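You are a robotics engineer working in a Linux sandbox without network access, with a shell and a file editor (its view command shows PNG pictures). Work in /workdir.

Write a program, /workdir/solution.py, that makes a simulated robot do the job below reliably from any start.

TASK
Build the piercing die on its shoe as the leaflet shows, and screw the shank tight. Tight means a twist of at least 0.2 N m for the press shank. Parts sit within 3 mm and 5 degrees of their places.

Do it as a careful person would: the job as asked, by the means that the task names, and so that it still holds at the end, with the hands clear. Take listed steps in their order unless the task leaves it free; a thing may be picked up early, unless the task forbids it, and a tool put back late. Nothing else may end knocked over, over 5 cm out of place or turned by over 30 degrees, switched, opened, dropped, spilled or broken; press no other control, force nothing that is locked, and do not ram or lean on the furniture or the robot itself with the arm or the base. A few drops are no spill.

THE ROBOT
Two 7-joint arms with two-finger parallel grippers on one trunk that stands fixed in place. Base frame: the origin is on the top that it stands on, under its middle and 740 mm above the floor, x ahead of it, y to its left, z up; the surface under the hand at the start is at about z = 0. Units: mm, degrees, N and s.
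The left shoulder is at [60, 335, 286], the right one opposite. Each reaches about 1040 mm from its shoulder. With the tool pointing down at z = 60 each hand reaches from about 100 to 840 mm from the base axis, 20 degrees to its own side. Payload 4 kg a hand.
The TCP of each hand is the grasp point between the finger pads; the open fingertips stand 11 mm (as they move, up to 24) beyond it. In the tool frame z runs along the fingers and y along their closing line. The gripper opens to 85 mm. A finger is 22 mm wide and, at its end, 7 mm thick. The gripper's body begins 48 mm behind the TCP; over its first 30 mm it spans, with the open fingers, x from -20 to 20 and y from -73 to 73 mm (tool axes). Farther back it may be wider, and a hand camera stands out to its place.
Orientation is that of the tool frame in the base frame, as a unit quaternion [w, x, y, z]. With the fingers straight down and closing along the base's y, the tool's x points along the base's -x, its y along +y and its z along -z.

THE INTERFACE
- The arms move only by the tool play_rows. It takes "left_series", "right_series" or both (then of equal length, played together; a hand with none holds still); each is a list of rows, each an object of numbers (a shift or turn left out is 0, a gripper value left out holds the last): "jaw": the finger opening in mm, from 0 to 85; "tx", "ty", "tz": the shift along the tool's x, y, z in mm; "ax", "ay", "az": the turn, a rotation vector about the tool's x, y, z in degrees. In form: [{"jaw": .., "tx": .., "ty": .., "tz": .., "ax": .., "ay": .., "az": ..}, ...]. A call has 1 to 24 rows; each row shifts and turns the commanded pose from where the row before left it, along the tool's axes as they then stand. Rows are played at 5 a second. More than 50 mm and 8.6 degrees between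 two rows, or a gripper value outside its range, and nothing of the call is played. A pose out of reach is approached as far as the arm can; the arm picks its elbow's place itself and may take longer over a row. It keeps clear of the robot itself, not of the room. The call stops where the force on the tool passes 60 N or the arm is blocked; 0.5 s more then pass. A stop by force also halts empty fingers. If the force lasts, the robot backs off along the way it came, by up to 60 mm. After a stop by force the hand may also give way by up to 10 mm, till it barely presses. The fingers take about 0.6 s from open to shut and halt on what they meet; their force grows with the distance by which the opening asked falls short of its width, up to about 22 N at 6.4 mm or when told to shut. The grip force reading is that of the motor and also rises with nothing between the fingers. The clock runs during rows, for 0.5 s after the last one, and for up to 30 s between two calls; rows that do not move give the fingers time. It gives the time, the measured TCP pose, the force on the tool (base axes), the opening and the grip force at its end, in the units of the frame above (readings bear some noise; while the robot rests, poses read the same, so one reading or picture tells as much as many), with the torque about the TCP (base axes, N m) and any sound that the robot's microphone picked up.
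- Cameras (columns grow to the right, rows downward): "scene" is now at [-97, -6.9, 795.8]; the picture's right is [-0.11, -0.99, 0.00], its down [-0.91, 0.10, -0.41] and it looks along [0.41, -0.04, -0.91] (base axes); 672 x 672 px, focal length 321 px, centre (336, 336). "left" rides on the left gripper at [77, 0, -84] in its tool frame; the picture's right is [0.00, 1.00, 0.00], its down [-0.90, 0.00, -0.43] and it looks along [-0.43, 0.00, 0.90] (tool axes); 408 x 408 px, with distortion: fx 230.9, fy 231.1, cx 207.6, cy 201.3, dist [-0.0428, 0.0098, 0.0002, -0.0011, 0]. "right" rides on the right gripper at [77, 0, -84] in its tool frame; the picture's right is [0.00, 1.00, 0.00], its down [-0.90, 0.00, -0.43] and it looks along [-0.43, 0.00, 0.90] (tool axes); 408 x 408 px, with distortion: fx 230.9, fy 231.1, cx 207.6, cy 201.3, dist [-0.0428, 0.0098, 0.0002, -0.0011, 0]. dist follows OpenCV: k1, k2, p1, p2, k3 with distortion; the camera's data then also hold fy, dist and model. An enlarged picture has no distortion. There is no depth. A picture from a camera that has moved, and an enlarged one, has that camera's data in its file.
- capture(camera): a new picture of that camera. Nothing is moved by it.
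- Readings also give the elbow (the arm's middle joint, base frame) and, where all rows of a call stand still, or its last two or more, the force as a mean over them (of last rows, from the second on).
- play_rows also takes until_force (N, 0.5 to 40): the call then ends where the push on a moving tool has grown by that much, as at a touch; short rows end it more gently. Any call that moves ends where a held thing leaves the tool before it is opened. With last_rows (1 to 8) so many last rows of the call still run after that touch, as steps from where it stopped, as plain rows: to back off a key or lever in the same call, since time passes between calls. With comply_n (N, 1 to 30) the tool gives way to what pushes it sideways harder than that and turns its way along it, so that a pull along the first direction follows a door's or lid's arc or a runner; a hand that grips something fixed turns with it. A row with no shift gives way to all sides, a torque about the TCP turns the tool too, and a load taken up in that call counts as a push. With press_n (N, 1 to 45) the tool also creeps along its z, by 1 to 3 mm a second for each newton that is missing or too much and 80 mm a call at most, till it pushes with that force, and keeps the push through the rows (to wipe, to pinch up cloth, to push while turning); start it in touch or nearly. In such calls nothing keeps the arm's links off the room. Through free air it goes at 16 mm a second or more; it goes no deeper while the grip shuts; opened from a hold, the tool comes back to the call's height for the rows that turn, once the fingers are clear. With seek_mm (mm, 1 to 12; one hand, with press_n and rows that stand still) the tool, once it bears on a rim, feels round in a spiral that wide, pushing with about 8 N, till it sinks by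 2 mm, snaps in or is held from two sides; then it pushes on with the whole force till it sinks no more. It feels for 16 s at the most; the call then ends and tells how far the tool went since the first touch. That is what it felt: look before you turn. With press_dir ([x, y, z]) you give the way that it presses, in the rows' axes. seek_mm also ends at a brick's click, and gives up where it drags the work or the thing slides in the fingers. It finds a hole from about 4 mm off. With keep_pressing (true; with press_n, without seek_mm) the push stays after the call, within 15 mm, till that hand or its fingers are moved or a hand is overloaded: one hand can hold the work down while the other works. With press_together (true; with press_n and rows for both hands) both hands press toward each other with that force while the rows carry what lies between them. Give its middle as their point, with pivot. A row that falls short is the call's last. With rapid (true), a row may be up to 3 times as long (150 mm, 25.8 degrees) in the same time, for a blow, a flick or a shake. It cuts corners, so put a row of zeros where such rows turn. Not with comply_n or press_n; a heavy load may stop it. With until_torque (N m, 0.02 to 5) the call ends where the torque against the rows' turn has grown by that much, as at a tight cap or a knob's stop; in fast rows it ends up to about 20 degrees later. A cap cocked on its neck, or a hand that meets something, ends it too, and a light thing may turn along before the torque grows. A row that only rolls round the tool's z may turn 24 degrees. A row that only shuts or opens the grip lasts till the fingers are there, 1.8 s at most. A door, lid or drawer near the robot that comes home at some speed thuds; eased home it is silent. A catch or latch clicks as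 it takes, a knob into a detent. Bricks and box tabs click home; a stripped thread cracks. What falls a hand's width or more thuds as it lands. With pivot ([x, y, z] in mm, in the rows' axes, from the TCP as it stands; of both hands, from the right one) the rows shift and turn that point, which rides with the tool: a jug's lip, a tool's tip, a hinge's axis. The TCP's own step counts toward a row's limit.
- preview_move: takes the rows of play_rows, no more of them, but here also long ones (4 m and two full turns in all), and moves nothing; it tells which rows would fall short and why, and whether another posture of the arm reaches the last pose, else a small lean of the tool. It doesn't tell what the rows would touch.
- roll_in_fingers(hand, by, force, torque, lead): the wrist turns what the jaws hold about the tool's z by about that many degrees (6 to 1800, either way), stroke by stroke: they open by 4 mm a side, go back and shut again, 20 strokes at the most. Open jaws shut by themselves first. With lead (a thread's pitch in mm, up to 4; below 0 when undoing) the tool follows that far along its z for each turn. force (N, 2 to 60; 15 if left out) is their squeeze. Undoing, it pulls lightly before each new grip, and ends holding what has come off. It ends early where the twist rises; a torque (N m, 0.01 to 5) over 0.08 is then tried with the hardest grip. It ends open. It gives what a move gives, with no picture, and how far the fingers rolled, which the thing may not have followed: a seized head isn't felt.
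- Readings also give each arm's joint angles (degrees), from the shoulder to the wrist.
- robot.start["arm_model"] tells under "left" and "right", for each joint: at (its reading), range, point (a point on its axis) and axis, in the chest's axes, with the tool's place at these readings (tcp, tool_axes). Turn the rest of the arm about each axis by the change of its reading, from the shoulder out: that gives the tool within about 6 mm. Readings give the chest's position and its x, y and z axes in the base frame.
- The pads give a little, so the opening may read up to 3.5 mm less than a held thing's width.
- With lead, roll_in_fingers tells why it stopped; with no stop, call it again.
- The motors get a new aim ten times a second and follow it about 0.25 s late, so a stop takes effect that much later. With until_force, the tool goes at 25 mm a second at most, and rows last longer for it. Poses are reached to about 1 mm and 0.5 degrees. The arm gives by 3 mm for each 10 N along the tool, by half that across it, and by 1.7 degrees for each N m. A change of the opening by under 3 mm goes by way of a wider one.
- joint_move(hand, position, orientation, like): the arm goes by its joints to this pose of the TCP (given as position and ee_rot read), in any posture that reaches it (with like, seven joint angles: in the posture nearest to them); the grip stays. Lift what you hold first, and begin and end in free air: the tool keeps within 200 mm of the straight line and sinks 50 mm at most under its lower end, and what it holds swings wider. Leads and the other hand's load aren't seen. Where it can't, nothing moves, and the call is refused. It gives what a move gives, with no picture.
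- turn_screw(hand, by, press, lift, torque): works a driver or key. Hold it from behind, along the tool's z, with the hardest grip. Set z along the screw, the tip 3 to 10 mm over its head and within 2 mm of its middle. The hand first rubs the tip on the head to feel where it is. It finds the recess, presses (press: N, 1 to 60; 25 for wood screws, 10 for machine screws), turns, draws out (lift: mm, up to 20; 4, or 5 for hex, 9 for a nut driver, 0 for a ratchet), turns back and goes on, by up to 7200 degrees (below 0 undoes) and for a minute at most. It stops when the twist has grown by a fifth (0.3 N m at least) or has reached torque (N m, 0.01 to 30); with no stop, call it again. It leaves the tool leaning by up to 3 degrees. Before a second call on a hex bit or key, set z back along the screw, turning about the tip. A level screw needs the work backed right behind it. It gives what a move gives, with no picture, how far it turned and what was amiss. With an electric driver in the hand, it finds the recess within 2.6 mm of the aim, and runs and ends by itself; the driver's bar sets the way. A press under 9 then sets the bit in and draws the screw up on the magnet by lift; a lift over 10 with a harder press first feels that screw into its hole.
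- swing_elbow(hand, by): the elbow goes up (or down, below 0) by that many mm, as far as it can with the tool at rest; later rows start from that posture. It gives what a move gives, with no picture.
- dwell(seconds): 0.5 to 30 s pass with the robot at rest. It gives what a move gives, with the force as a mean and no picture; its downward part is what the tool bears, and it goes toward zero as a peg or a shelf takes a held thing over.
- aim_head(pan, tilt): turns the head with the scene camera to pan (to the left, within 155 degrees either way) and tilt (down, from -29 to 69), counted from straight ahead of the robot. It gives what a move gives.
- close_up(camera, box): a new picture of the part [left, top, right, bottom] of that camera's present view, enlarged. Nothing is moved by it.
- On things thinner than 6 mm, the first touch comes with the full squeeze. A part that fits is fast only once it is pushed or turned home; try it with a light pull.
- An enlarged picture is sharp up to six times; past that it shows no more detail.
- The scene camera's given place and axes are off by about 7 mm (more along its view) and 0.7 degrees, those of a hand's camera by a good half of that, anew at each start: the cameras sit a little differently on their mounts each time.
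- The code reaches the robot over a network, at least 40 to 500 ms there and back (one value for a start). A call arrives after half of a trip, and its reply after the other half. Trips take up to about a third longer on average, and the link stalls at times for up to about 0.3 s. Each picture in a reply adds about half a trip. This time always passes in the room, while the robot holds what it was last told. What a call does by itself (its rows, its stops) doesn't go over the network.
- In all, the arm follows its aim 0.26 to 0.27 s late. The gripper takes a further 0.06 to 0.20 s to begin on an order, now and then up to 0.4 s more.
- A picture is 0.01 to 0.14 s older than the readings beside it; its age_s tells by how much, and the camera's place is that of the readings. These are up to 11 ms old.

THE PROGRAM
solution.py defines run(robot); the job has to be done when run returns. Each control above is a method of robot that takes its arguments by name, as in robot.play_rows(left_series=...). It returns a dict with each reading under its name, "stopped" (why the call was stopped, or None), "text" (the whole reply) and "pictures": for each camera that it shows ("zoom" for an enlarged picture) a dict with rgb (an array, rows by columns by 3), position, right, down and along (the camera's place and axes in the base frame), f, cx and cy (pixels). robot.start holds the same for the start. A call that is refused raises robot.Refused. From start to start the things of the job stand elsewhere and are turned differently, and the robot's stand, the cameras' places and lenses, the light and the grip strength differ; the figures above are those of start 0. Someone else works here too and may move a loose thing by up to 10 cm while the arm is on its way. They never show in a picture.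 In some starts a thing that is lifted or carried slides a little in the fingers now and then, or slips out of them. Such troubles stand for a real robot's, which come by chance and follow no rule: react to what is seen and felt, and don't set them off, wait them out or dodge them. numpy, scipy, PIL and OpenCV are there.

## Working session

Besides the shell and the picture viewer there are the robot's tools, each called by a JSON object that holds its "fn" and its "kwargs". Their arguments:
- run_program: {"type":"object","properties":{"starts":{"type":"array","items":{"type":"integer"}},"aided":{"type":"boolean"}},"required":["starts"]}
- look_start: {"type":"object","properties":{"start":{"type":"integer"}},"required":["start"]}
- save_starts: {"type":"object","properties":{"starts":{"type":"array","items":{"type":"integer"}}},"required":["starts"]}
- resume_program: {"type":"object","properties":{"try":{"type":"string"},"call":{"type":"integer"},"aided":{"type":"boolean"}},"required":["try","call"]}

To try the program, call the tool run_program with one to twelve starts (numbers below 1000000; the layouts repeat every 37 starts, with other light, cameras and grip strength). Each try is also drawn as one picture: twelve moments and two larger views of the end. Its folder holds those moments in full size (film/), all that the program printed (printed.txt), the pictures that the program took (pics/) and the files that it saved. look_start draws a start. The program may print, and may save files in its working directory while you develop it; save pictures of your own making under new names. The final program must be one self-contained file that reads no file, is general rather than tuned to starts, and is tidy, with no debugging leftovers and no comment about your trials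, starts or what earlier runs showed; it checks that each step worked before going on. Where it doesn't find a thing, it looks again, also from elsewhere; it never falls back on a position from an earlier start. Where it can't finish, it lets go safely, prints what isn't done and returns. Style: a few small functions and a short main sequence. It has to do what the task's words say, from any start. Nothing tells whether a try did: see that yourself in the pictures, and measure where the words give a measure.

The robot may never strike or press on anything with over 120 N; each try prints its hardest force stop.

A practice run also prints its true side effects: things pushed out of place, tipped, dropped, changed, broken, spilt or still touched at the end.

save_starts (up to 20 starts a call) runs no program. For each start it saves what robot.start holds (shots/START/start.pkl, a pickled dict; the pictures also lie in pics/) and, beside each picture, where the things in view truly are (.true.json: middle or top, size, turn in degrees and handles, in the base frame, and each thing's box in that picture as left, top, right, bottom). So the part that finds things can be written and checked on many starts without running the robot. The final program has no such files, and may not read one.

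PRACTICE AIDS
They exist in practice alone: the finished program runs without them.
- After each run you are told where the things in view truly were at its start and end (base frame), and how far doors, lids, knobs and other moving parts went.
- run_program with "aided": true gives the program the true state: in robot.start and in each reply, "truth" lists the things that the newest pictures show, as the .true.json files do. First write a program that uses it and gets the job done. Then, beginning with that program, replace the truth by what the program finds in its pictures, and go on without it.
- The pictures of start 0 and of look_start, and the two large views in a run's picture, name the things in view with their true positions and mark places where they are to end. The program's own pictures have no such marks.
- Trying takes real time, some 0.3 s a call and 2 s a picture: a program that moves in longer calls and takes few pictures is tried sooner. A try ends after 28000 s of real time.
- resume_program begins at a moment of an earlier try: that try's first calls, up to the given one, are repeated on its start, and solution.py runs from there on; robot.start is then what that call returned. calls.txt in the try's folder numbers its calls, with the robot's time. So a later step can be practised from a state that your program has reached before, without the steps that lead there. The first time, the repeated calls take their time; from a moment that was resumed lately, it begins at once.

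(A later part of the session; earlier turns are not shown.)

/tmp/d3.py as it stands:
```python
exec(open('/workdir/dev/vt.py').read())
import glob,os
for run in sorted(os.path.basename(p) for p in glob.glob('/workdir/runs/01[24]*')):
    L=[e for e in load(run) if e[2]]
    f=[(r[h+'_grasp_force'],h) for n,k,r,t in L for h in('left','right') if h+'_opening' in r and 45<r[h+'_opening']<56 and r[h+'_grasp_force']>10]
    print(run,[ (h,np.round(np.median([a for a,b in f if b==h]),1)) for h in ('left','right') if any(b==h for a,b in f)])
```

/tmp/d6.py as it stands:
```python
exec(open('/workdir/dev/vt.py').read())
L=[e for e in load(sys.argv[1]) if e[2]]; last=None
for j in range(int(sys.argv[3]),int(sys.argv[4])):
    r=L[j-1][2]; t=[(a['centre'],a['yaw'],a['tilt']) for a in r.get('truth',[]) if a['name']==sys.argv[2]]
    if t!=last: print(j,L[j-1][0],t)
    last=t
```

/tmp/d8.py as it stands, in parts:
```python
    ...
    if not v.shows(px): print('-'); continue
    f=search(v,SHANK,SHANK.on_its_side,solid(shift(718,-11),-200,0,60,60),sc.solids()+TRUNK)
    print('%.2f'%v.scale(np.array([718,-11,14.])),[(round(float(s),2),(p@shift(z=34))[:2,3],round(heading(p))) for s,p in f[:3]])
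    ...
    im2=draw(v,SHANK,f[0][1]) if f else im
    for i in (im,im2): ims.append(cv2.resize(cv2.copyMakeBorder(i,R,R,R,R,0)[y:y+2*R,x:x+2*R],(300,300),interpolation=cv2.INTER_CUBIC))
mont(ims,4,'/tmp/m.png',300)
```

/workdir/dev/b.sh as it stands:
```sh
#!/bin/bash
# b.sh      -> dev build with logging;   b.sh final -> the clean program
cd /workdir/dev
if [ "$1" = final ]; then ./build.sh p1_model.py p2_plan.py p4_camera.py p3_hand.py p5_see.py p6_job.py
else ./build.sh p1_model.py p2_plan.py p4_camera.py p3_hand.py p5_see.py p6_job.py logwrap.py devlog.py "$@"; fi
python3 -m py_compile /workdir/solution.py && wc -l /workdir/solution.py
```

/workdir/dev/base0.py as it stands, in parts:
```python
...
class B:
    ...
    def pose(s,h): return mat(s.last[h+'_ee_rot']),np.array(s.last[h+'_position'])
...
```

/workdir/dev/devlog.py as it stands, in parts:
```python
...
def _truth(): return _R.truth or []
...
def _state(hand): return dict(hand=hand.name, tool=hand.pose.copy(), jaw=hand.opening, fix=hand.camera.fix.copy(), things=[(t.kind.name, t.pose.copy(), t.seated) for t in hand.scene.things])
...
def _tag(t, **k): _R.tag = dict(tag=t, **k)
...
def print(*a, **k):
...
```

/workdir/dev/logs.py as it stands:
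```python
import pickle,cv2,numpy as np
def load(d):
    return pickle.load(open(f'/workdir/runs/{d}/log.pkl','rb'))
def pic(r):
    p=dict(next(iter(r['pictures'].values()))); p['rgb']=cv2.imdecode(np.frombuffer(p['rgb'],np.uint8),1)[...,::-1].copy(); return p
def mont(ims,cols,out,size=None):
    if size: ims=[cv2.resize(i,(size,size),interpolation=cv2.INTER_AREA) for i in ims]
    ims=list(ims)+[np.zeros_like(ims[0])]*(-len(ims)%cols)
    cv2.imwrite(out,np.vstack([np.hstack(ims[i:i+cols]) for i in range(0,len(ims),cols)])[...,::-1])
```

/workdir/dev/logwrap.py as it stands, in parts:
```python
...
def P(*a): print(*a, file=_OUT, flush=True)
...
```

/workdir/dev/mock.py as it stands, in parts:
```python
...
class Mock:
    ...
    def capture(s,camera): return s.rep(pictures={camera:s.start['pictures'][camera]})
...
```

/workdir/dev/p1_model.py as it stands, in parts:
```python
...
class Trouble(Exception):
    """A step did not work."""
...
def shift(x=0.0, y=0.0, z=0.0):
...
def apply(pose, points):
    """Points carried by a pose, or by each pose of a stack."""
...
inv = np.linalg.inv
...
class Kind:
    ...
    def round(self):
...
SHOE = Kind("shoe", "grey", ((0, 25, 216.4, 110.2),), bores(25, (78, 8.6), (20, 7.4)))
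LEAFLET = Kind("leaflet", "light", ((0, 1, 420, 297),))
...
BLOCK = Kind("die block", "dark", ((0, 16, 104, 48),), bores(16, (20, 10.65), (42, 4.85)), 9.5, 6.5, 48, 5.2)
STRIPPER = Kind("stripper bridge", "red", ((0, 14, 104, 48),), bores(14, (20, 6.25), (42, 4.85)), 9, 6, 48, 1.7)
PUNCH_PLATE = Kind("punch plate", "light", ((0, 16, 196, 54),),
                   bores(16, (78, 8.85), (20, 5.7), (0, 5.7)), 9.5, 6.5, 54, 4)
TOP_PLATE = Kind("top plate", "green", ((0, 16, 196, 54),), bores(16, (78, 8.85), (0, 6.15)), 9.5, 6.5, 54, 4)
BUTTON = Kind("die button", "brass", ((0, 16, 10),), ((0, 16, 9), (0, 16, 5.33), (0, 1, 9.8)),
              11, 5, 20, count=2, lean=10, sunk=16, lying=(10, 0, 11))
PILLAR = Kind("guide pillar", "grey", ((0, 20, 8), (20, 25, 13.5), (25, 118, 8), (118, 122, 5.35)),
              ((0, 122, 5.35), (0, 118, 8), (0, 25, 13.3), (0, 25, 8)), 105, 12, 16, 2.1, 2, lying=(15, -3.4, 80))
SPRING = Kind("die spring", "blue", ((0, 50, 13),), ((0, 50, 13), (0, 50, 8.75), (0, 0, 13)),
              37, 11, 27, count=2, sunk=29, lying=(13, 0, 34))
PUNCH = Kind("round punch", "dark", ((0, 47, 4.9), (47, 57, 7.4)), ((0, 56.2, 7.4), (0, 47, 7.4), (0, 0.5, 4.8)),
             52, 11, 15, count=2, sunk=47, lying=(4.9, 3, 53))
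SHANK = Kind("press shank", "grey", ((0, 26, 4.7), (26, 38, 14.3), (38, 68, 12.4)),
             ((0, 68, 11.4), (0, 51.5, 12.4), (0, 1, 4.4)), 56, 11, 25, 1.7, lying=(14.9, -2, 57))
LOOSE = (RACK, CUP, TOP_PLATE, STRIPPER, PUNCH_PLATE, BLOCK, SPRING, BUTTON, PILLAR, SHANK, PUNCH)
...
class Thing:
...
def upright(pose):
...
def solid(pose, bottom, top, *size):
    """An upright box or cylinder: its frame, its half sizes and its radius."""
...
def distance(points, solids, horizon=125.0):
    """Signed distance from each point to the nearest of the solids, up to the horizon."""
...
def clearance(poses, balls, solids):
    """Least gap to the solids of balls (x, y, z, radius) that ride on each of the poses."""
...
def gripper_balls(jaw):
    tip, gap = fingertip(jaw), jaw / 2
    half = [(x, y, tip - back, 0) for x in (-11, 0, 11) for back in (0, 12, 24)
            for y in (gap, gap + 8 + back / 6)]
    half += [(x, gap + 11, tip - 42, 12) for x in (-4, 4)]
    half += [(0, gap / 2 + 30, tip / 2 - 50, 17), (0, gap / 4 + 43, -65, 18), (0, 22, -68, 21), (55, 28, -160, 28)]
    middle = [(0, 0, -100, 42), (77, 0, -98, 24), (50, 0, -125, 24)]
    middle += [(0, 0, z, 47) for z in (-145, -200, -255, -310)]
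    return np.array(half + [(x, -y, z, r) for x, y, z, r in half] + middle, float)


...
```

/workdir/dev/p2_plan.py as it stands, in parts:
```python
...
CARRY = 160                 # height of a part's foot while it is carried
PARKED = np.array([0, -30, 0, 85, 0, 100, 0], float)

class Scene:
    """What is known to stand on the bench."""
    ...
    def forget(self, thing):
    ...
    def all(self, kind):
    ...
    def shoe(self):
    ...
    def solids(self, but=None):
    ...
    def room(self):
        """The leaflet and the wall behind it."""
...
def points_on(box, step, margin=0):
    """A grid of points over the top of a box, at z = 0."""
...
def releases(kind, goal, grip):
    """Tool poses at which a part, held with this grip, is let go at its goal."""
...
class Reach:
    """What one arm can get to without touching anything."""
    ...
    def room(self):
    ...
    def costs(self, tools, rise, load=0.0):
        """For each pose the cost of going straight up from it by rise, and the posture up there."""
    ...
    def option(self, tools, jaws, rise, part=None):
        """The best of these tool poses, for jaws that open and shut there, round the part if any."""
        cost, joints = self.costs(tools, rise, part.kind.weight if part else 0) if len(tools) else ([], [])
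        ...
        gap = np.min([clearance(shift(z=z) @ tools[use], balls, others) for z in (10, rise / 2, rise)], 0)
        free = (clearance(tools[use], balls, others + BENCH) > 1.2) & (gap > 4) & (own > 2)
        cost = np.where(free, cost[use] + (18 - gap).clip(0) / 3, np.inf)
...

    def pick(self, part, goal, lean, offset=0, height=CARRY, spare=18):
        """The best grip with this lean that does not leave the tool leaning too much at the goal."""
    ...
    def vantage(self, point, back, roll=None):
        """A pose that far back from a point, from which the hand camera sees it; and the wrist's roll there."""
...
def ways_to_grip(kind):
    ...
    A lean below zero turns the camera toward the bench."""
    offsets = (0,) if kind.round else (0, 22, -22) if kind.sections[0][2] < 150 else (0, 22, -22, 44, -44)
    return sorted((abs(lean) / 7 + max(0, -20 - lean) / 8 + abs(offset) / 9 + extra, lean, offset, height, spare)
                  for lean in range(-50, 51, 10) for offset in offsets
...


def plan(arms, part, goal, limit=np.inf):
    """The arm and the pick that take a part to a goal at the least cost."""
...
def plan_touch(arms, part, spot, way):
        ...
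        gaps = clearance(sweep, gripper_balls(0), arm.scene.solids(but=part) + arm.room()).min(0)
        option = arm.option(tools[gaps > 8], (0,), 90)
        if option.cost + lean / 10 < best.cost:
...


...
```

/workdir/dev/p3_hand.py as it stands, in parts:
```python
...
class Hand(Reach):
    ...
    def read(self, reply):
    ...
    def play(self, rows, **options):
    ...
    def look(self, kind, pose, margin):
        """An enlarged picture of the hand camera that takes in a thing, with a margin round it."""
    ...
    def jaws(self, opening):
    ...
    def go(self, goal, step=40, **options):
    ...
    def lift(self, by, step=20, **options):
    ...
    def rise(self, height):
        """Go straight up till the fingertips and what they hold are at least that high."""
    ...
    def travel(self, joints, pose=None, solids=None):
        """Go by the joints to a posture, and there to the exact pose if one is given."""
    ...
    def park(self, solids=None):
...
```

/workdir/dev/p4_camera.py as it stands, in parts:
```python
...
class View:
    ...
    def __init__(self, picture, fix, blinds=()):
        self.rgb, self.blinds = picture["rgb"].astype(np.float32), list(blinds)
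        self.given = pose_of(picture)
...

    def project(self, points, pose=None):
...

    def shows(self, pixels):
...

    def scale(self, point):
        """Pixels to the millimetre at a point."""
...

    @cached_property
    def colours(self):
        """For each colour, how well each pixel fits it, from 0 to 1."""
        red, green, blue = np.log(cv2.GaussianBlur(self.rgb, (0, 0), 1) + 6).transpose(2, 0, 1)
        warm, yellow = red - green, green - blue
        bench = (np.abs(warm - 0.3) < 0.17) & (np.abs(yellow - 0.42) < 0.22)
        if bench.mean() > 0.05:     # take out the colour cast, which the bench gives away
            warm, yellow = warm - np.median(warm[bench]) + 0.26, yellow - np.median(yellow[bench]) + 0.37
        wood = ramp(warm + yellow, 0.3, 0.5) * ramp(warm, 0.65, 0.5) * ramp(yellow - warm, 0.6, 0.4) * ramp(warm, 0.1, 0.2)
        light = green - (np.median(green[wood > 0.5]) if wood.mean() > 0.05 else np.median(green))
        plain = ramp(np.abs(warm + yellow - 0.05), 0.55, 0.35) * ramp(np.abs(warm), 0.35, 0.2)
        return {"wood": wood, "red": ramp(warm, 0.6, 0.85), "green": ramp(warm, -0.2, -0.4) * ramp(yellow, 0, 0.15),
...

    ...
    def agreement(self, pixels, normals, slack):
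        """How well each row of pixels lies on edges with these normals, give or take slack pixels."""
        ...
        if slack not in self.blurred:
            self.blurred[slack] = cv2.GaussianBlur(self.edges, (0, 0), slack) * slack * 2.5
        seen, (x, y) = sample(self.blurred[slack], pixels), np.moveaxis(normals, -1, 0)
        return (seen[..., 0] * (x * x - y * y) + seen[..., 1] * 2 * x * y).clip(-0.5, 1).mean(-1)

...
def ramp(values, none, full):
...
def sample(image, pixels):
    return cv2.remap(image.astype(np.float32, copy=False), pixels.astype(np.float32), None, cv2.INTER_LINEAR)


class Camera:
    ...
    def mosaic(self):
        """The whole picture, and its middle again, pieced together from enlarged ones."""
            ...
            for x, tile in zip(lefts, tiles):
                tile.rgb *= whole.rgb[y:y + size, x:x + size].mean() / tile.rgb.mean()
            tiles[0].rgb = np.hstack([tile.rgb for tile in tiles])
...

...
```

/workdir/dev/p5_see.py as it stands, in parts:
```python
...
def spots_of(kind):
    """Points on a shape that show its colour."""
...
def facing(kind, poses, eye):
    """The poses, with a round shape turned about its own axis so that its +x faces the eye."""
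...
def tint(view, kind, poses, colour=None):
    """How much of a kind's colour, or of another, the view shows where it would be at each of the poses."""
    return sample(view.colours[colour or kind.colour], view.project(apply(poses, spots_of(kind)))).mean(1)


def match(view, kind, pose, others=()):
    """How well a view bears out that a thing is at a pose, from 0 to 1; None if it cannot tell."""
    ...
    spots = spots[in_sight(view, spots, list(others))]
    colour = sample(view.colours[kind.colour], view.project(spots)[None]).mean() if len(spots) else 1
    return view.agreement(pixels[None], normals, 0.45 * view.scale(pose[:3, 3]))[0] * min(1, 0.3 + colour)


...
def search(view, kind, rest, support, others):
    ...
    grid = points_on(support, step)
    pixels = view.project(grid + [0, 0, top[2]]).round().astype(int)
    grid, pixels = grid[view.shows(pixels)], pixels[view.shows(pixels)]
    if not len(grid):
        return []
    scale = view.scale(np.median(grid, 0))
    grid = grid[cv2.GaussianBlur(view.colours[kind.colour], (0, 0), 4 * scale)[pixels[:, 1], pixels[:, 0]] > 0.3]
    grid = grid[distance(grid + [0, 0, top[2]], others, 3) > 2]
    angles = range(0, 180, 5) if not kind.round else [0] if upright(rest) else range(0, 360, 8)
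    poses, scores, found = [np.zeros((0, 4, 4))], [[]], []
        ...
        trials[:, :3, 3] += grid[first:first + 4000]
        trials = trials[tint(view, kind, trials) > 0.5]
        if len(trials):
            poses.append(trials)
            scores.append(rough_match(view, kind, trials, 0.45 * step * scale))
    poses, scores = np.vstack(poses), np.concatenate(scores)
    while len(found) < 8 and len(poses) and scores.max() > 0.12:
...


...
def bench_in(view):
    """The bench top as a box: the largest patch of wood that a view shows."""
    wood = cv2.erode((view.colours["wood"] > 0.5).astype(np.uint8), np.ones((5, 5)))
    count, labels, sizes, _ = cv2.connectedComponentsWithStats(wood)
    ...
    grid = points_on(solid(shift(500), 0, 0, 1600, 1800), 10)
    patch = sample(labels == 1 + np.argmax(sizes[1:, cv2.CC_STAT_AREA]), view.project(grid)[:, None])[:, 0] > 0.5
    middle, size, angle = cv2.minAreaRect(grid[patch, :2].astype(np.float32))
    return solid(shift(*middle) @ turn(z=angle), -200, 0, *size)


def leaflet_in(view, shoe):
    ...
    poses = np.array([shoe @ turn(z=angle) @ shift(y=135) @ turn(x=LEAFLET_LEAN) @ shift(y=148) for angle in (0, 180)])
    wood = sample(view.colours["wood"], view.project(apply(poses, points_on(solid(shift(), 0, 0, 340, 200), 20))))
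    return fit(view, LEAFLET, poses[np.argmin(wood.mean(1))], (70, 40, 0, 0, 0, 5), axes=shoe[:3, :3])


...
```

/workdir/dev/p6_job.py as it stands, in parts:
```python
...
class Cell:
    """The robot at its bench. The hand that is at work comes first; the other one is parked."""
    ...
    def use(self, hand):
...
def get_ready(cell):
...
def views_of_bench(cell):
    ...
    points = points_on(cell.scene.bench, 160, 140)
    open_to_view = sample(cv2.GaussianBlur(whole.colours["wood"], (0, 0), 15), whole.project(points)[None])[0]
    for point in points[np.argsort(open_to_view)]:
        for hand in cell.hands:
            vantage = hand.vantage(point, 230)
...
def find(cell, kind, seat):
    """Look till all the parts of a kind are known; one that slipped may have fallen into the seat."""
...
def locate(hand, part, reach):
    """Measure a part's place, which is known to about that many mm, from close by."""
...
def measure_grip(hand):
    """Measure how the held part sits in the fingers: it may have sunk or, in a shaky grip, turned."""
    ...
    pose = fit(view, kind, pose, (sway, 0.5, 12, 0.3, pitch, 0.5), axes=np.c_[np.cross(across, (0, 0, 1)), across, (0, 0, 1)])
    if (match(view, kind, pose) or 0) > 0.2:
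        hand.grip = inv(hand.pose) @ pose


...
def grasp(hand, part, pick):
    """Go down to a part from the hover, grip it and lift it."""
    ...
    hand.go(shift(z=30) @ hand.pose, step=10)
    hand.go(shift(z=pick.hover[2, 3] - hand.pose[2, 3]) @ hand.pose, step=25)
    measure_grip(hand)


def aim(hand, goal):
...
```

View /tmp/m.png

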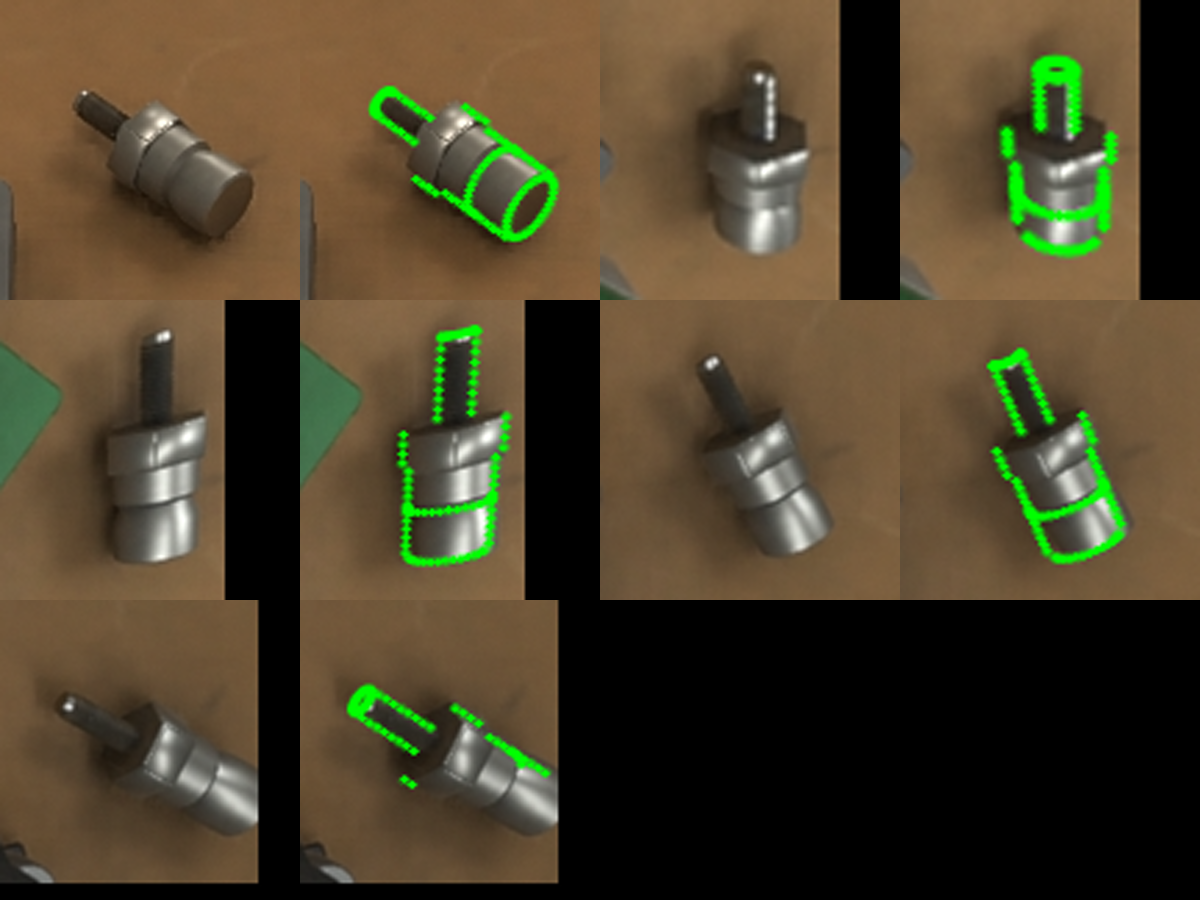

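```bash
cd /workdir; export OMP_NUM_THREADS=1; cat > /tmp/d9.py <<'E'
exec(open('/workdir/dev/vt.py').read())
K={k.name:k for k in LOOSE+(SHOE,LEAFLET)}
L=[e for e in load('015_start39') if e[2]]
tag=L[279][3]; print(tag['tag'],tag['part'],tag['hand'],tag['tool'],tag['at'])
sc=Scene(); sc.things=[Thing(K[n],p,s) for n,p,s in tag['things']]
arm=Reach(1 if tag['hand']=='left' else -1,sc); part=min(sc.all(SPRING),key=lambda t:np.linalg.norm(t.pose[:2,3]-tag['at'][:2,3])); grip=inv(tag['tool'])@tag['at']; print(grip)
goal=sc.shoe@shift(78,0,30); part.pose=shift(z=-1000); tools=releases(SPRING,goal,grip); cost,j=arm.costs(tools,130); B=np.vstack([gripper_balls(27),gripper_balls(37)])
for t,c in zip(tools,cost):
    d=distance(apply(t,B[:,:3]),sc.solids()+sc.room())-B[:,3]; i=np.argmin(d); g=[float(clearance((shift(z=z)@t)[None],B,sc.solids()+sc.room())[0]) for z in(10,65,130)]
    if np.isfinite(c): print(np.round(c,1),round(float(d[i]),1),B[i],np.round(g,1),t[2,3].round(1))
E
python3 /tmp/d9.py; grep -B1 -A3 "cannot set" runs/015_start39/out.txt; python3 dev/calls.py 015_start54 410 427; python3 /tmp/d6.py 015_start54 "top plate" 400 430;  sed -i 's/01\[24\]/015_start[35][49]/' /tmp/d3.py; python3 /tmp/d3.py
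```

```text
held die spring left [[ -1.    0.    0.  457.1]
 [  0.    1.   -0.  -97.7]
 [ -0.   -0.   -1.  207.4]
 [  0.    0.    0.    1. ]] [[  1.    0.    0.  456.9]
 [  0.    1.   -0.  -98. ]
 [  0.    0.    1.  157.7]
 [  0.    0.    0.    1. ]]
[[-1.   0.   0.   0.2]
 [ 0.   1.  -0.   0. ]
 [ 0.  -0.  -1.  49.7]
 [ 0.   0.   0.   1. ]]
0.3 4.4 [  4.  -24.5 -18.3  12. ] [ 4.4  6.1 64.3] 84.5
0.2 4.4 [  4.  -24.5 -18.3  12. ] [ 4.4  6.1 64.3] 84.5
0.2 4.4 [  4.  -24.5 -18.3  12. ] [ 4.4  6.1 64.3] 84.5
0.2 4.4 [  4.  -24.5 -18.3  12. ] [ 4.4  6.1 64.3] 84.5
0.2 4.4 [  4.  -24.5 -18.3  12. ] [ 4.4  6.1 64.3] 84.5
0.2 4.4 [  4.  -24.5 -18.3  12. ] [ 4.4  6.1 64.3] 84.5
0.2 4.4 [  4.  -24.5 -18.3  12. ] [ 4.4  6.1 64.3] 84.5
0.3 4.4 [  4.  -24.5 -18.3  12. ] [ 4.4  6.1 64.3] 84.5
0.3 4.4 [  4.  -24.5 -18.3  12. ] [ 4.4  6.1 64.3] 84.5
0.4 4.4 [  4.  -24.5 -18.3  12. ] [ 4.4  6.1 64.3] 84.5
0.5 4.4 [  4.  -24.5 -18.3  12. ] [ 4.4  6.1 64.3] 84.5
0.6 4.4 [  4.  -24.5 -18.3  12. ] [ 4.4  6.1 64.3] 84.5
0.6 4.4 [  4.  -24.5 -18.3  12. ] [ 4.4  6.1 64.3] 84.5
0.7 4.4 [  4.  -24.5 -18.3  12. ] [ 4.4  6.1 64.3] 84.5
1.7 4.4 [  4.  -24.5 -18.3  12. ] [ 4.4  6.1 64.3] 84.5
3.6 4.4 [  4.  -24.5 -18.3  12. ] [ 4.4  6.1 64.3] 84.5
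3.8 4.4 [  4.  -24.5 -18.3  12. ] [ 4.4  6.1 64.3] 84.5
2.0 4.4 [  4.  -24.5 -18.3  12. ] [ 4.4  6.1 64.3] 84.5
0.7 4.4 [  4.  -24.5 -18.3  12. ] [ 4.4  6.1 64.3] 84.5
0.6 4.4 [  4.  -24.5 -18.3  12. ] [ 4.4  6.1 64.3] 84.5
0.6 4.4 [  4.  -24.5 -18.3  12. ] [ 4.4  6.1 64.3] 84.5
0.5 4.4 [  4.  -24.5 -18.3  12. ] [ 4.4  6.1 64.3] 84.5
0.4 4.4 [  4.  -24.5 -18.3  12. ] [ 4.4  6.1 64.3] 84.5
0.3 4.4 [  4.  -24.5 -18.3  12. ] [ 4.4  6.1 64.3] 84.5
plan die spring l c7 [459. -98.  50.] lean -0  call 268
>> Trying again: the hand cannot set the die spring down as it holds it. call 280 clock 568.3
plan die spring l c5 [218.  39.  50.] lean -0  call 297
plan die spring l c4 [220. -80.  50.] lean -0  call 325
plan punch plate l c6 [ 220. -334.   25.] lean 40  call 357
410 play_ l 1   [856.4, 86.0, 24.5] 72.2 F [-0.6, 0.1, 0.3] T -0.04  
411 play_ l 1   [855.5, 85.2, 24.8] 72.2 F [-0.3, -0.5, -0.4] T 0.01  
412 close_up last
413 play_ l 1  0.0 [855.6, 85.5, 25.1] 53.9 F [-1.4, 0.4, 2.6] T 0.11  
414 play_ l 4   [855.3, 85.9, 54.8] 53.9 F [1.0, 1.0, -3.9] T -0.02  
415 play_ l 6   [855.3, 86.3, 184.3] 53.9 F [0.9, -0.4, -3.7] T 0.0  
416 close_up held
417 joint l    [712.0, -6.9, 176.7] 53.9 F [-0.3, -0.7, -5.0] T 0.0  
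418 joint l    [563.9, -54.5, 179.6] 53.9 F [-0.6, -0.4, -4.3] T 0.01  
419 joint l    [428.5, -60.5, 184.7] 53.9 F [-0.1, 0.3, -4.4] T 0.01  
420 play_ l 5   [429.2, -59.9, 47.7] 53.9 F [0.1, 0.2, -2.1] T 0.0  
421 close_up held
422 play_ l 2   [428.4, -60.5, 37.2] 53.9 F [0.0, -0.2, -2.6] T 0.01  
423 play_ l 1   [428.1, -60.6, 36.6] 53.9 F [-0.7, -0.4, -3.2] T -0.01  
424 play_ l 1   [428.5, -59.9, 36.8] 53.9 F [0.0, -0.5, -2.8] T -0.09  
425 play_ l 1   [428.5, -59.8, 36.8] 53.9 F [0.8, -1.4, -3.0] T -0.02  
426 play_ l 2 ['until_force']  [427.7, -60.2, 30.8] 53.9 F [-0.1, -0.4, -2.5] T -0.04  
427 play_ l 1  64.0 [427.9, -60.2, 30.9] 63.4 F [-0.4, 0.3, 0.2] T -0.02  
400 joint_move [([907.0, 87.0, 8.0], 0.0, 0)]
413 play_rows [([907.0, 86.0, 8.0], 0.0, 0)]
414 play_rows [([905.0, 86.0, 29.0], 0.0, 12)]
415 play_rows [([900.0, 86.0, 145.0], 0.0, 30)]
416 close_up [([899.0, 86.0, 145.0], 0.0, 30)]
417 joint_move [([753.0, -5.0, 134.0], 3.0, 34)]
418 joint_move [([606.0, -52.0, 138.0], 4.0, 34)]
419 joint_move [([473.0, -60.0, 146.0], 0.0, 30)]
420 play_rows [([480.0, -60.0, 23.0], 0.0, 9)]
422 play_rows [([479.0, -60.0, 16.0], 0.0, 5)]
423 play_rows [([479.0, -61.0, 15.0], 0.0, 4)]
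424 play_rows [([480.0, -60.0, 16.0], 0.0, 4)]
426 play_rows [([479.0, -60.0, 11.0], 1.0, 2)]
427 play_rows [([479.0, -60.0, 8.0], 1.0, 0)]
015_start39 [('left', np.float64(29.6)), ('right', np.float64(29.9))]
015_start54 [('left', np.float64(22.8)), ('right', np.float64(22.8))]
```

```bash
cd /workdir; export OMP_NUM_THREADS=1; cat > /tmp/d11.py <<'E'
exec(open('/workdir/dev/vt.py').read())
import glob,os
for run in sorted(os.path.basename(os.path.dirname(p)) for p in glob.glob('/workdir/runs/01[1-9]*/log.pkl')):
    try: L=[e for e in load(run) if e[2]]
    except Exception: continue
    prev=None; grips=0; n0=0
    for j,(n,k,r,t) in enumerate(L):
        if 'left_position' not in r: continue
        h=k.get('hand') or ('left' if 'left_series' in k else 'right'); S=k.get(h+'_series',[{}])
        if S[0].get('jaw')==0 and r[h+'_opening']>8: grips+=1; n0=j; p0=r[h+'_position']
        if prev and 'jaw' not in S[0] and n!='roll_in_fingers' and (prev[h+'_opening']>8 and r[h+'_opening']<prev[h+'_opening']-7 or 'held thing' in (r['stopped'] or '')):
            print(run,j+1,n,'calls since grip',j-n0,p0,'from',prev[h+'_position'],'to',r[h+'_position'],prev[h+'_opening'],r[h+'_opening'],(r['stopped'] or '')[:60])
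        prev=r
    print(run,'grips',grips)
E
python3 /tmp/d11.py
```

```text
011_start0 grips 0
011_start12 grips 0
011_start2 grips 0
011_start6 grips 0
012_start0 345 joint_move calls since grip 4 [285.6, -318.1, 25.5] from [285.5, -318.3, 186.4] to [390.0, -88.2, 191.0] 54.0 0.0 stopped (right hand): the held thing left the tool; the comm
012_start0 grips 14
012_start12 grips 14
012_start2 grips 14
012_start6 320 play_rows calls since grip 1 [297.8, 244.7, 71.2] from [297.8, 244.7, 71.2] to [298.0, 245.1, 101.4] 14.9 1.7 
012_start6 321 play_rows calls since grip 2 [297.8, 244.7, 71.2] from [298.0, 245.1, 101.4] to [299.9, 247.6, 129.0] 1.7 0.0 stopped in row 3 (right hand): the held thing left the tool;
012_start6 grips 11
014_start0 260 play_rows calls since grip 2 [157.1, -34.8, 49.9] from [156.8, -35.3, 79.9] to [156.5, -34.1, 209.9] 26.6 0.3 stopped in row 6 (left hand): the held thing left the tool; 
014_start0 grips 16
014_start12 421 play_rows calls since grip 2 [278.2, -0.4, 23.8] from [278.9, -1.1, 52.9] to [277.6, -1.2, 186.1] 54.1 0.0 stopped in row 6 (right hand): the held thing left the tool;
014_start12 grips 20
014_start14 340 play_rows calls since grip 2 [750.9, -90.8, 26.3] from [750.6, -92.0, 55.3] to [752.3, -89.1, 188.3] 54.0 43.4 
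014_start14 341 joint_move calls since grip 3 [750.9, -90.8, 26.3] from [752.3, -89.1, 188.3] to [752.3, -89.4, 187.9] 43.4 0.0 stopped (right hand): the held thing left the tool; the comm
014_start14 grips 14
014_start19 grips 20
014_start6 148 play_rows calls since grip 2 [190.0, -35.4, 24.7] from [189.6, -34.8, 54.2] to [189.4, -35.7, 184.5] 47.8 37.2 
014_start6 149 joint_move calls since grip 3 [190.0, -35.4, 24.7] from [189.4, -35.7, 184.5] to [189.5, -35.9, 183.9] 37.2 0.0 stopped (left hand): the held thing left the tool; the comma
014_start6 grips 12
014_start7 grips 11
015_start39 grips 15
015_start48 grips 13
015_start50 grips 12
015_start51 519 play_rows calls since grip 1 [752.2, 172.1, 69.0] from [752.2, 172.1, 69.0] to [752.5, 172.5, 99.6] 25.1 0.1 
015_start51 grips 15
015_start54 grips 14
```

```bash
cd /workdir/dev; cp -r /workdir/dev /tmp/dev_ctx4a; python3 - <<'E'
def sub(f,a,b):
    s=open(f).read(); assert s.count(a)==1,(f,a,s.count(a)); open(f,'w').write(s.replace(a,b))
# ---- camera: lean memory
sub('p4_camera.py','picture["rgb"].astype(np.float32), list(blinds)','np.asarray(picture["rgb"], np.uint8), list(blinds)')
sub('p4_camera.py','''        """For each colour, how well each pixel fits it, from 0 to 1."""
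        red, green, blue = np.log(cv2.GaussianBlur(self.rgb, (0, 0), 1) + 6).transpose(2, 0, 1)
''','''        """For each colour, how well the picture fits it, from 0 to 1, at half its size."""
        red, green, blue = np.log(cv2.pyrDown(self.rgb) + np.float32(6)).transpose(2, 0, 1)
''')
sub('p4_camera.py','''    @cached_property
    def edges(self):
        """Thin lines along the picture's edges, as vectors at twice the angle of their normals."""
        smooth = cv2.GaussianBlur(self.rgb, (0, 0), 1)
        dx, dy = (cv2.Sobel(smooth, cv2.CV_32F, *order) for order in ((1, 0), (0, 1)))
        doubled = np.dstack([(dx * dx - dy * dy).sum(2), 2 * (dx * dy).sum(2)])
        strength = np.linalg.norm(doubled, axis=2) ** 0.5 + 1e-3
        grain = 6 + 2 * np.percentile(strength, 35)
        lines = cv2.Canny(dx.astype(np.int16), dy.astype(np.int16), 0.5 * grain, 0.8 * grain, L2gradient=True) > 0
        return doubled * (lines * ramp(strength, 0.5 * grain, 2.5 * grain) / strength ** 2)[..., None]
''','''    def shade(self, colour, points, blur=0):
        """How much of a colour shows at each of the points, or within so many pixels of it."""
        image = cv2.GaussianBlur(self.colours[colour], (0, 0), blur / 2) if blur else self.colours[colour]
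        return sample(image, self.project(points) / 2)

    @cached_property
    def edges(self):
        """Thin lines along the picture's edges, as vectors at twice the angle of their normals."""
        dx, dy = (cv2.Sobel(cv2.GaussianBlur(self.rgb, (0, 0), 1), cv2.CV_16S, *order) for order in ((1, 0), (0, 1)))
        doubled = np.zeros(dx.shape[:2], np.complex64)
        for channel in range(3):
            doubled += (dx[..., channel] + np.complex64(1j) * dy[..., channel]) ** 2
        strength = np.abs(doubled) ** 0.5 + 1e-3
        grain = 6 + 2 * float(np.percentile(strength[::3, ::3], 35))
        doubled *= cv2.Canny(dx, dy, 0.5 * grain, 0.8 * grain, L2gradient=True) > 0
        doubled *= ramp(strength, 0.5 * grain, 2.5 * grain) / strength ** 2
        return doubled[..., None].view(np.float32)
''')
sub('p4_camera.py','''            self.blurred[slack] = cv2.GaussianBlur(self.edges, (0, 0), slack) * slack * 2.5
        seen, (x, y) = sample(self.blurred[slack], pixels), np.moveaxis(normals, -1, 0)
''','''            self.blurred[slack] = cv2.GaussianBlur(self.edges, (0, 0), slack)
        seen, (x, y) = sample(self.blurred[slack], pixels) * slack * 2.5, np.moveaxis(normals, -1, 0)
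''')
sub('p4_camera.py','''    return cv2.remap(image.astype(np.float32, copy=False), pixels.astype(np.float32), None, cv2.INTER_LINEAR)
''','''    """The values of an image between its pixels."""
    rows = np.float32(pixels).reshape(-1, 1, 2)
    values = [cv2.remap(image, rows[i:i + 30000], None, cv2.INTER_LINEAR) for i in range(0, len(rows), 30000)]
    return np.float32(np.concatenate(values)).reshape(pixels.shape[:-1] + image.shape[2:])
''')
sub('p4_camera.py','''tile.rgb *= whole.rgb[y:y + size, x:x + size].mean() / tile.rgb.mean()''','''tile.rgb = cv2.convertScaleAbs(tile.rgb, alpha=whole.rgb[y:y + size, x:x + size].mean() / tile.rgb.mean())''')
# ---- see
sub('p5_see.py','''    return sample(view.colours[colour or kind.colour], view.project(apply(poses, spots_of(kind)))).mean(1)
''','''    return view.shade(colour or kind.colour, apply(poses, spots_of(kind))).mean(1)


def contrast(view, kind, poses):
    """How well a round part stands out from what is beside it, at each of the poses."""
    poses = facing(kind, poses, view.pose[:3, 3])
    inner, outer = (apply(poses, np.array([(0, side * (radius + gap), z) for bottom, top, radius in kind.sections
                                           for z in np.arange(bottom + 2, top - 1, 5) for side in (1, -1)]))
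                    for gap in (-2.5, 3))
    steps = np.maximum(view.shade("wood", outer) - view.shade("wood", inner),
                       view.shade(kind.colour, inner) - view.shade(kind.colour, outer))
    return steps.reshape(len(poses), -1, 2).min(2).clip(0).mean(1)
''')
sub('p5_see.py','''    colour = sample(view.colours[kind.colour], view.project(spots)[None]).mean() if len(spots) else 1
    return view.agreement(pixels[None], normals, 0.45 * view.scale(pose[:3, 3]))[0] * min(1, 0.3 + colour)
''','''    colour = view.shade(kind.colour, spots).mean() if len(spots) else 1
    score = view.agreement(pixels, normals, 0.45 * view.scale(pose[:3, 3])) * min(1, 0.3 + colour)
    return (score + 2 * contrast(view, kind, pose[None])[0]) / 3 if kind.round and not upright(pose) else score
''')
sub('p5_see.py','''    pixels = view.project(grid + [0, 0, top[2]]).round().astype(int)
    grid, pixels = grid[view.shows(pixels)], pixels[view.shows(pixels)]
''','''    grid = grid[view.shows(view.project(grid + [0, 0, top[2]]))]
''')
sub('p5_see.py','''    grid = grid[cv2.GaussianBlur(view.colours[kind.colour], (0, 0), 4 * scale)[pixels[:, 1], pixels[:, 0]] > 0.3]
''','''    grid = grid[view.shade(kind.colour, grid + [0, 0, top[2]], 4 * scale) > 0.3]
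''')
sub('p5_see.py','''[0] if upright(rest) else range(0, 360, 8)''','''[0] if upright(rest) else range(0, 360, int(400 / kind.height))''')
sub('p5_see.py','''        trials = trials[tint(view, kind, trials) > 0.5]
        if len(trials):
''','''        trials = trials[tint(view, kind, trials) > 0.5]
        if len(trials) and not upright(rest):
            trials = trials[contrast(view, kind, trials) > 0.3]
        if len(trials):
''')
sub('p5_see.py','''    patch = sample(labels == 1 + np.argmax(sizes[1:, cv2.CC_STAT_AREA]), view.project(grid)[:, None])[:, 0] > 0.5
''','''    patch = sample(np.float32(labels == 1 + np.argmax(sizes[1:, cv2.CC_STAT_AREA])), view.project(grid) / 2) > 0.5
''')
sub('p5_see.py','''np.ones((5, 5)))''','''np.ones((3, 3)))''')
sub('p5_see.py','''    wood = sample(view.colours["wood"], view.project(apply(poses, points_on(solid(shift(), 0, 0, 340, 200), 20))))
''','''    wood = view.shade("wood", apply(poses, points_on(solid(shift(), 0, 0, 340, 200), 20)))
''')
sub('p6_job.py','''    open_to_view = sample(cv2.GaussianBlur(whole.colours["wood"], (0, 0), 15), whole.project(points)[None])[0]
    for point in points[np.argsort(open_to_view)]:
''','''    for point in points[np.argsort(whole.shade("wood", points, 15))]:
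''')
# ---- model / plan
sub('p1_model.py','''    half += [(x, gap + 11, tip - 42, 12) for x in (-4, 4)]''','''    half += [(x, gap + 12, tip - 42, 11) for x in (-5, 5)]''')
sub('p1_model.py','''    middle = [(0, 0, -100, 42), (77, 0, -98, 24), (50, 0, -125, 24)]
    middle += [(0, 0, z, 47) for z in (-145, -200, -255, -310)]
''','''    middle = [(77, 0, -98, 24), (50, 0, -125, 24)] + [(0, 0, z, 52) for z in range(-100, -311, -42)]
''')
sub('p1_model.py','((0, 26, 4.7), (26, 38, 14.3), (38, 68, 12.4))','((0, 26, 4.3), (26, 38, 14.3), (38, 68, 12.4))')
sub('p1_model.py','(0, 1, 4.4)','(0, 1, 4)')
sub('p2_plan.py','& (gap > 4) &','& (gap > 3) &')
sub('p2_plan.py','tools[gaps > 8]','tools[gaps > 18]')
sub('p2_plan.py','''    offsets = (0,) if kind.round else (0, 22, -22) if kind.sections[0][2] < 150 else (0, 22, -22, 44, -44)
''','''    offsets = [0] if kind.round else min(22, LEVER / kind.weight) * np.array([0, 1, -1])
''')
sub('p2_plan.py','abs(offset) / 9','abs(offset) / 6')
sub('p2_plan.py','''PARKED =''','''LEVER = 80                  # N mm that a part gripped off its middle may put on the pads
PARKED =''')
sub('p6_job.py','''    if (match(view, kind, pose) or 0) > 0.2:
        hand.grip = inv(hand.pose) @ pose
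''','''    seen = (match(view, kind, pose) or 0) > 0.2
    if seen:
        hand.grip = inv(hand.pose) @ pose
    return seen
''')
sub('p6_job.py','''step=25)
    measure_grip(hand)
''','''step=25)
    if not measure_grip(hand) and not part.kind.round:
        raise Trouble(f"the {part.kind.name} hangs askew in the fingers")
''')
E
grep -n "sample(\|colours\[" p*.py; cd ..; export OMP_NUM_THREADS=1; python3 /tmp/d10.py; python3 /tmp/d8.py; sed -i 's/solid(shift(718,-11),-200,0,60,60)/sc.bench/' /tmp/d8.py; time python3 /tmp/d8.py; head -30 /tmp/t8.py /tmp/t9.py /tmp/t10.py | cut -c1-220
```

```text
p4_camera.py:60:        image = cv2.GaussianBlur(self.colours[colour], (0, 0), blur / 2) if blur else self.colours[colour]
p4_camera.py:61:        return sample(image, self.project(points) / 2)
p4_camera.py:81:        seen, (x, y) = sample(self.blurred[slack], pixels) * slack * 2.5, np.moveaxis(normals, -1, 0)
p4_camera.py:87:        profiles = sample(self.rgb, pixels[:, None] + steps[:, None] * normals[:, None])
p4_camera.py:101:def sample(image, pixels):
p5_see.py:222:    wood = cv2.erode((view.colours["wood"] > 0.5).astype(np.uint8), np.ones((3, 3)))
p5_see.py:227:    patch = sample(np.float32(labels == 1 + np.argmax(sizes[1:, cv2.CC_STAT_AREA])), view.project(grid) / 2) > 0.5
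import 92 peak MB; now 93 cpu 1.0
load 101 peak MB; now 102 cpu 1.0
mosaic 122 peak MB; now 115 cpu 1.1
(1344, 2016, 3)
colours 154 peak MB; now 146 cpu 1.2
edges 231 peak MB; now 200 cpu 1.6
shoe 262 peak MB; now 262 cpu 8.4
2
review 283 peak MB; now 283 cpu 26.7
3 17
find
1.09 [(0.58, array([718.4, -11.6]), -134), (0.57, array([718.6, -11.3]), -133), (0.37, array([726.3,  -3.2]), -135)]
0.81 [(0.62, array([719.4, -11.3]), -134), (0.58, array([719.9, -10.6]), -133), (0.32, array([700.9, -28.9]), 42)]
-
1.09 [(0.5, array([719.1,  -9.7]), -137), (0.39, array([701. , -32.3]), 47), (0.24, array([727.7,  -1.2]), -137)]
1.02 [(0.34, array([697.4, -35.6]), 48), (0.34, array([718. ,  -8.5]), -139)]
-
-
-
1.10 [(0.69, array([719.1, -10.3]), -133), (0.69, array([718.8, -10. ]), -134), (0.37, array([690.3, -40.3]), 47)]
-
-
-
-
find
1.09 [(0.57, array([718.2, -11.5]), -134), (0.42, array([780.6, 242. ]), 5), (0.36, array([762.7, 242.2]), 5)]
0.81 [(0.61, array([719.4, -11.2]), -134), (0.6, array([719.8, -10.8]), -133), (0.33, array([700.8, -29.2]), 42)]
-
1.09 [(0.72, array([720.2, -11.1]), -132), (0.49, array([430.6, 243.7]), -177), (0.32, array([700.2, -35.6]), 53)]
1.02 [(0.37, array([528.8, 238.3]), 168), (0.36, array([718.4,  -8.3]), -139), (0.34, array([497.8, 241.8]), 0)]
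-
-
-
1.10 [(0.51, array([717.8,  -8.9]), -138), (0.38, array([689.6, -39.6]), 44), (0.36, array([779. , 244.1]), 170)]
-
-
-
-
==> /tmp/t8.py <==
exec(open('/workdir/dev/vt.py').read())
import json
for s in list(range(20))+list(range(37,57)):
    S=pickle.load(open(f'/workdir/shots/{s}/start.pkl','rb')); T=json.load(open(f'/workdir/shots/{s}/pics/000_scene.true.json'))['things']
    v=View(S['pictures']['scene'],np.eye(4)); shoe=true_shoe(T); lf=[true_thing(t) for t in T if t['name']=='leaflet'][0]
    b=bench_in(v); g=shift(5,-6)@shoe.pose@turn(z=180)
    p=leaflet_in(v,g)
    poses = np.array([shoe.pose @ turn(z=angle) @ shift(y=135) @ turn(x=LEAFLET_LEAN) @ shift(y=148) for angle in (0, 180)])
    print(s,(inv(shoe.pose)@b[0])[:2,3].round(),b[1][:2].round(),'leaf',six(inv(shoe.pose)@p@inv(lf.pose)@shoe.pose)[[0,1,5]].round(),(10*tint(v,LEAFLET,poses)).round(),end=' | ' if s%2==0 else '\n')

==> /tmp/t9.py <==
exec(open('/workdir/dev/vt.py').read())
for d in sys.argv[1:]:
    L=load(d); shoe,ts,cams,_,v=calib(d,L); whole,v=survey_views(L); T=start_truth(d); tr=[true_thing(t) for t in T]
    sc=Scene(); sc.bench=bench_in(whole); t0=time.time()
    f=search(v,SHOE,shift(),sc.bench,TRUNK); print(d,'shoe',['%.2f/%.0f'%(m,apart(p,ts.pose)) for m,p in f[:4]],'%.0fs'%(time.time()-t0))
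    lf=leaflet_in(whole,f[0][1]); print('  leaflet',apart(lf,[t for t in tr if t.kind is LEAFLET][0].pose).round())
    sc.things=[shoe,Thing(LEAFLET,lf)]; v.pose=v.given@cams['scene'].fix; t0=time.time()
    review(sc,v); print('  %.0fs'%(time.time()-t0),[k.name for k in LOOSE if sc.lacks(k)],' '.join('%s %.1f'%(t.kind.name.split()[-1][:3],min([apart(t.pose,q.pose) for q in tr if q.kind is t.kind]+[999])) for t in sc.thi
    out=[]; t0=time.time()
    for kind in LOOSE:
        best=(0,)
        for rest,bearer in rests_of(sc,kind):
            for m,p in search(v,kind,rest,solids_of(bearer)[0] if bearer else sc.bench,sc.solids(but=bearer)+TRUNK):
                if fits_in(kind,p,sc.solids(but=bearer)) and m>best[0]: best=(m,'U' if upright(p) else 'L',bearer and bearer.kind.name[:5])
        if best[0]>.3: out.append('%s %.2f %s %s'%(kind.name,*best))
    print('  false',' | '.join(out),'%.0fs'%(time.time()-t0))

==> /tmp/t10.py <==
exec(open('/workdir/dev/vt.py').read())
import cProfile,pstats
d=sys.argv[1]
L=load(d); shoe,ts,cams,_,v=calib(d,L); whole,v=survey_views(L); T=start_truth(d); tr=[true_thing(t) for t in T]
sc=Scene(); sc.bench=bench_in(whole); lf=leaflet_in(whole,shoe.pose)
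sc.things=[shoe,Thing(LEAFLET,lf)]; v.pose=v.given@cams['scene'].fix
def go():
    review(sc,v); sc.forget(sc.all(PUNCH)[0]); sc.things.append(Thing(CUP,sc.gone[0].pose)); discover(sc,v,PUNCH)
cProfile.run('go()','/tmp/prof'); pstats.Stats('/tmp/prof').sort_stats('tottime').print_stats(12)
real	0m38.903s
user	0m38.367s
sys	0m0.412s
```

```bash
cd /workdir; export OMP_NUM_THREADS=1; python3 - <<'E'
s=open('/tmp/d8.py').read()
s=s.replace("sc.bench,sc.solids()","solid(shift(718,-11),-200,0,60,60),sc.solids()")
s=s.replace("for i in (im,im2):","up=lambda c:cv2.cvtColor((cv2.resize(v.colours[c],im.shape[1::-1])*255).astype(np.uint8),cv2.COLOR_GRAY2RGB)\n    for i in (im,im2,up('wood'),up('grey')):")
s=s.replace("(300,300)","(220,220)").replace(".png',300",".png',220")
open('/tmp/d8b.py','w').write(s)
E
python3 /tmp/d8b.py >/dev/null
```

```text
(no output)
```

View /tmp/m.png

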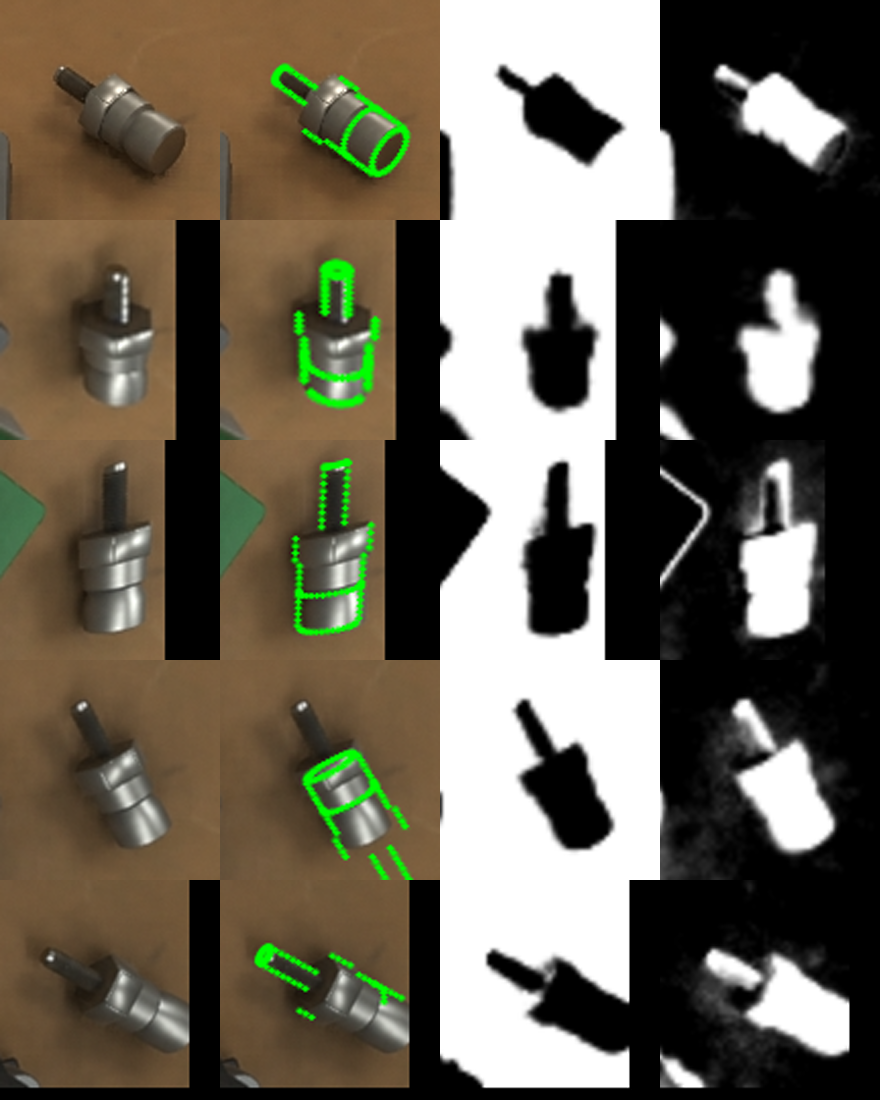

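```bash
cd /workdir/dev; cat > e8.py <<'E'


# ---- practice experiment: how do dropped parts land?
def _job(robot):
    cell = Cell(robot); scene = cell.scene
    get_ready(cell); find(cell, PUNCH, scene.shoe)
    parts = [t for k in (PILLAR, SHANK, PUNCH, BUTTON, SPRING, STRIPPER, BLOCK, PUNCH_PLATE, TOP_PLATE) for t in scene.all(k)]
    for i, part in enumerate(parts):
        try:
            cell.hands[0].rise(CARRY)
            if part not in scene.things: continue
            best = plan(cell.hands, part, part.pose, 22)
            if not best.arm: continue
            hand = cell.use(best.arm); hand.jaws(best.pick.jaw); hand.travel(best.pick.joints, best.pick.hover)
            locate(hand, part, 12); best = plan([hand], part, part.pose, 30); hand.go(best.pick.hover); at = part.pose.copy()
            grasp(hand, part, best.pick)
            if i % 2: hand.lift(-50)
            hand.part = None; hand.play([{'jaw': part.kind.width + 8}, {}, {}, {}]); cell.robot.dwell(seconds=3); scene.forget(part)
            if i % 2: hand.lift(50)
            hand.jaws(70); _tag('dropped', part=part.kind.name, at=at, **_state(hand)); hand.look(part.kind, at, 150)
            P('DROP', part.kind.name, at[:3, 3], 110 if i % 2 else 160, [(t['centre'], t['tilt']) for t in _truth() if t['name'] == part.kind.name])
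        except Trouble as e: P('skip', part.kind.name, e); cell.hands[0].part = None; cell.hands[0].jaws(70)
    cell.hands[0].rise(CARRY); cell.hands[0].park(); _tag('end', fix=cell.head.fix.copy(), bench=scene.bench, things=[(t.kind.name, t.pose.copy(), t.seated) for t in scene.things]); cell.head.mosaic(); cell.robot.capture(camera='scene')
    for t in list(_truth()):
        if t['tilt'] > 20 and t['name'] != 'leaflet' and t['centre'][2] > -20:
            for hand in cell.hands:
                v = hand.vantage(np.array(t['centre'], float), 160)
                if v.cost < np.inf:
                    cell.use(hand).travel(v.joints, v.tool); _tag('near', true=t, **_state(hand))
                    for m in (90, 45): hand.look(BUTTON, shift(*t['centre']), m)
                    break
_run = _job
E
./b.sh e8.py; cd ..; python3 dev/names.py | grep -v _R; timeout 300 python3 dev/mock.py 0 600
```

```text
1567 /workdir/solution.py
unused {'_tm'}
unused members set()
CRASH
ready shoe [390. -40.] yaw -90.0 [0. 0. 0. 0. 0. 0.] [0. 0. 0. 0. 0. 0.] [0. 0. 0. 0. 0. 0.] clock 54
FIND round punch call 43
  found; lacks [] call 52 clock 61
   locate 12 guide pillar m 0 err [0. 0. 0.] call 55
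   locate 8 guide pillar m 0 err [0. 0. 0.] call 58
   locate 4 guide pillar m 0 err [0. 0. 0.] call 61
   held m 0 moved [-0.  0.  0.] tilt 0.0 err [-0.  0.  0.] 0 call 65
Traceback (most recent call last):
  File "<string>", line 1532, in run
  File "<string>", line 1553, in _job
  File "<string>", line 1447, in __getattr__
AttributeError: 'Mock' object has no attribute 'dwell'
```

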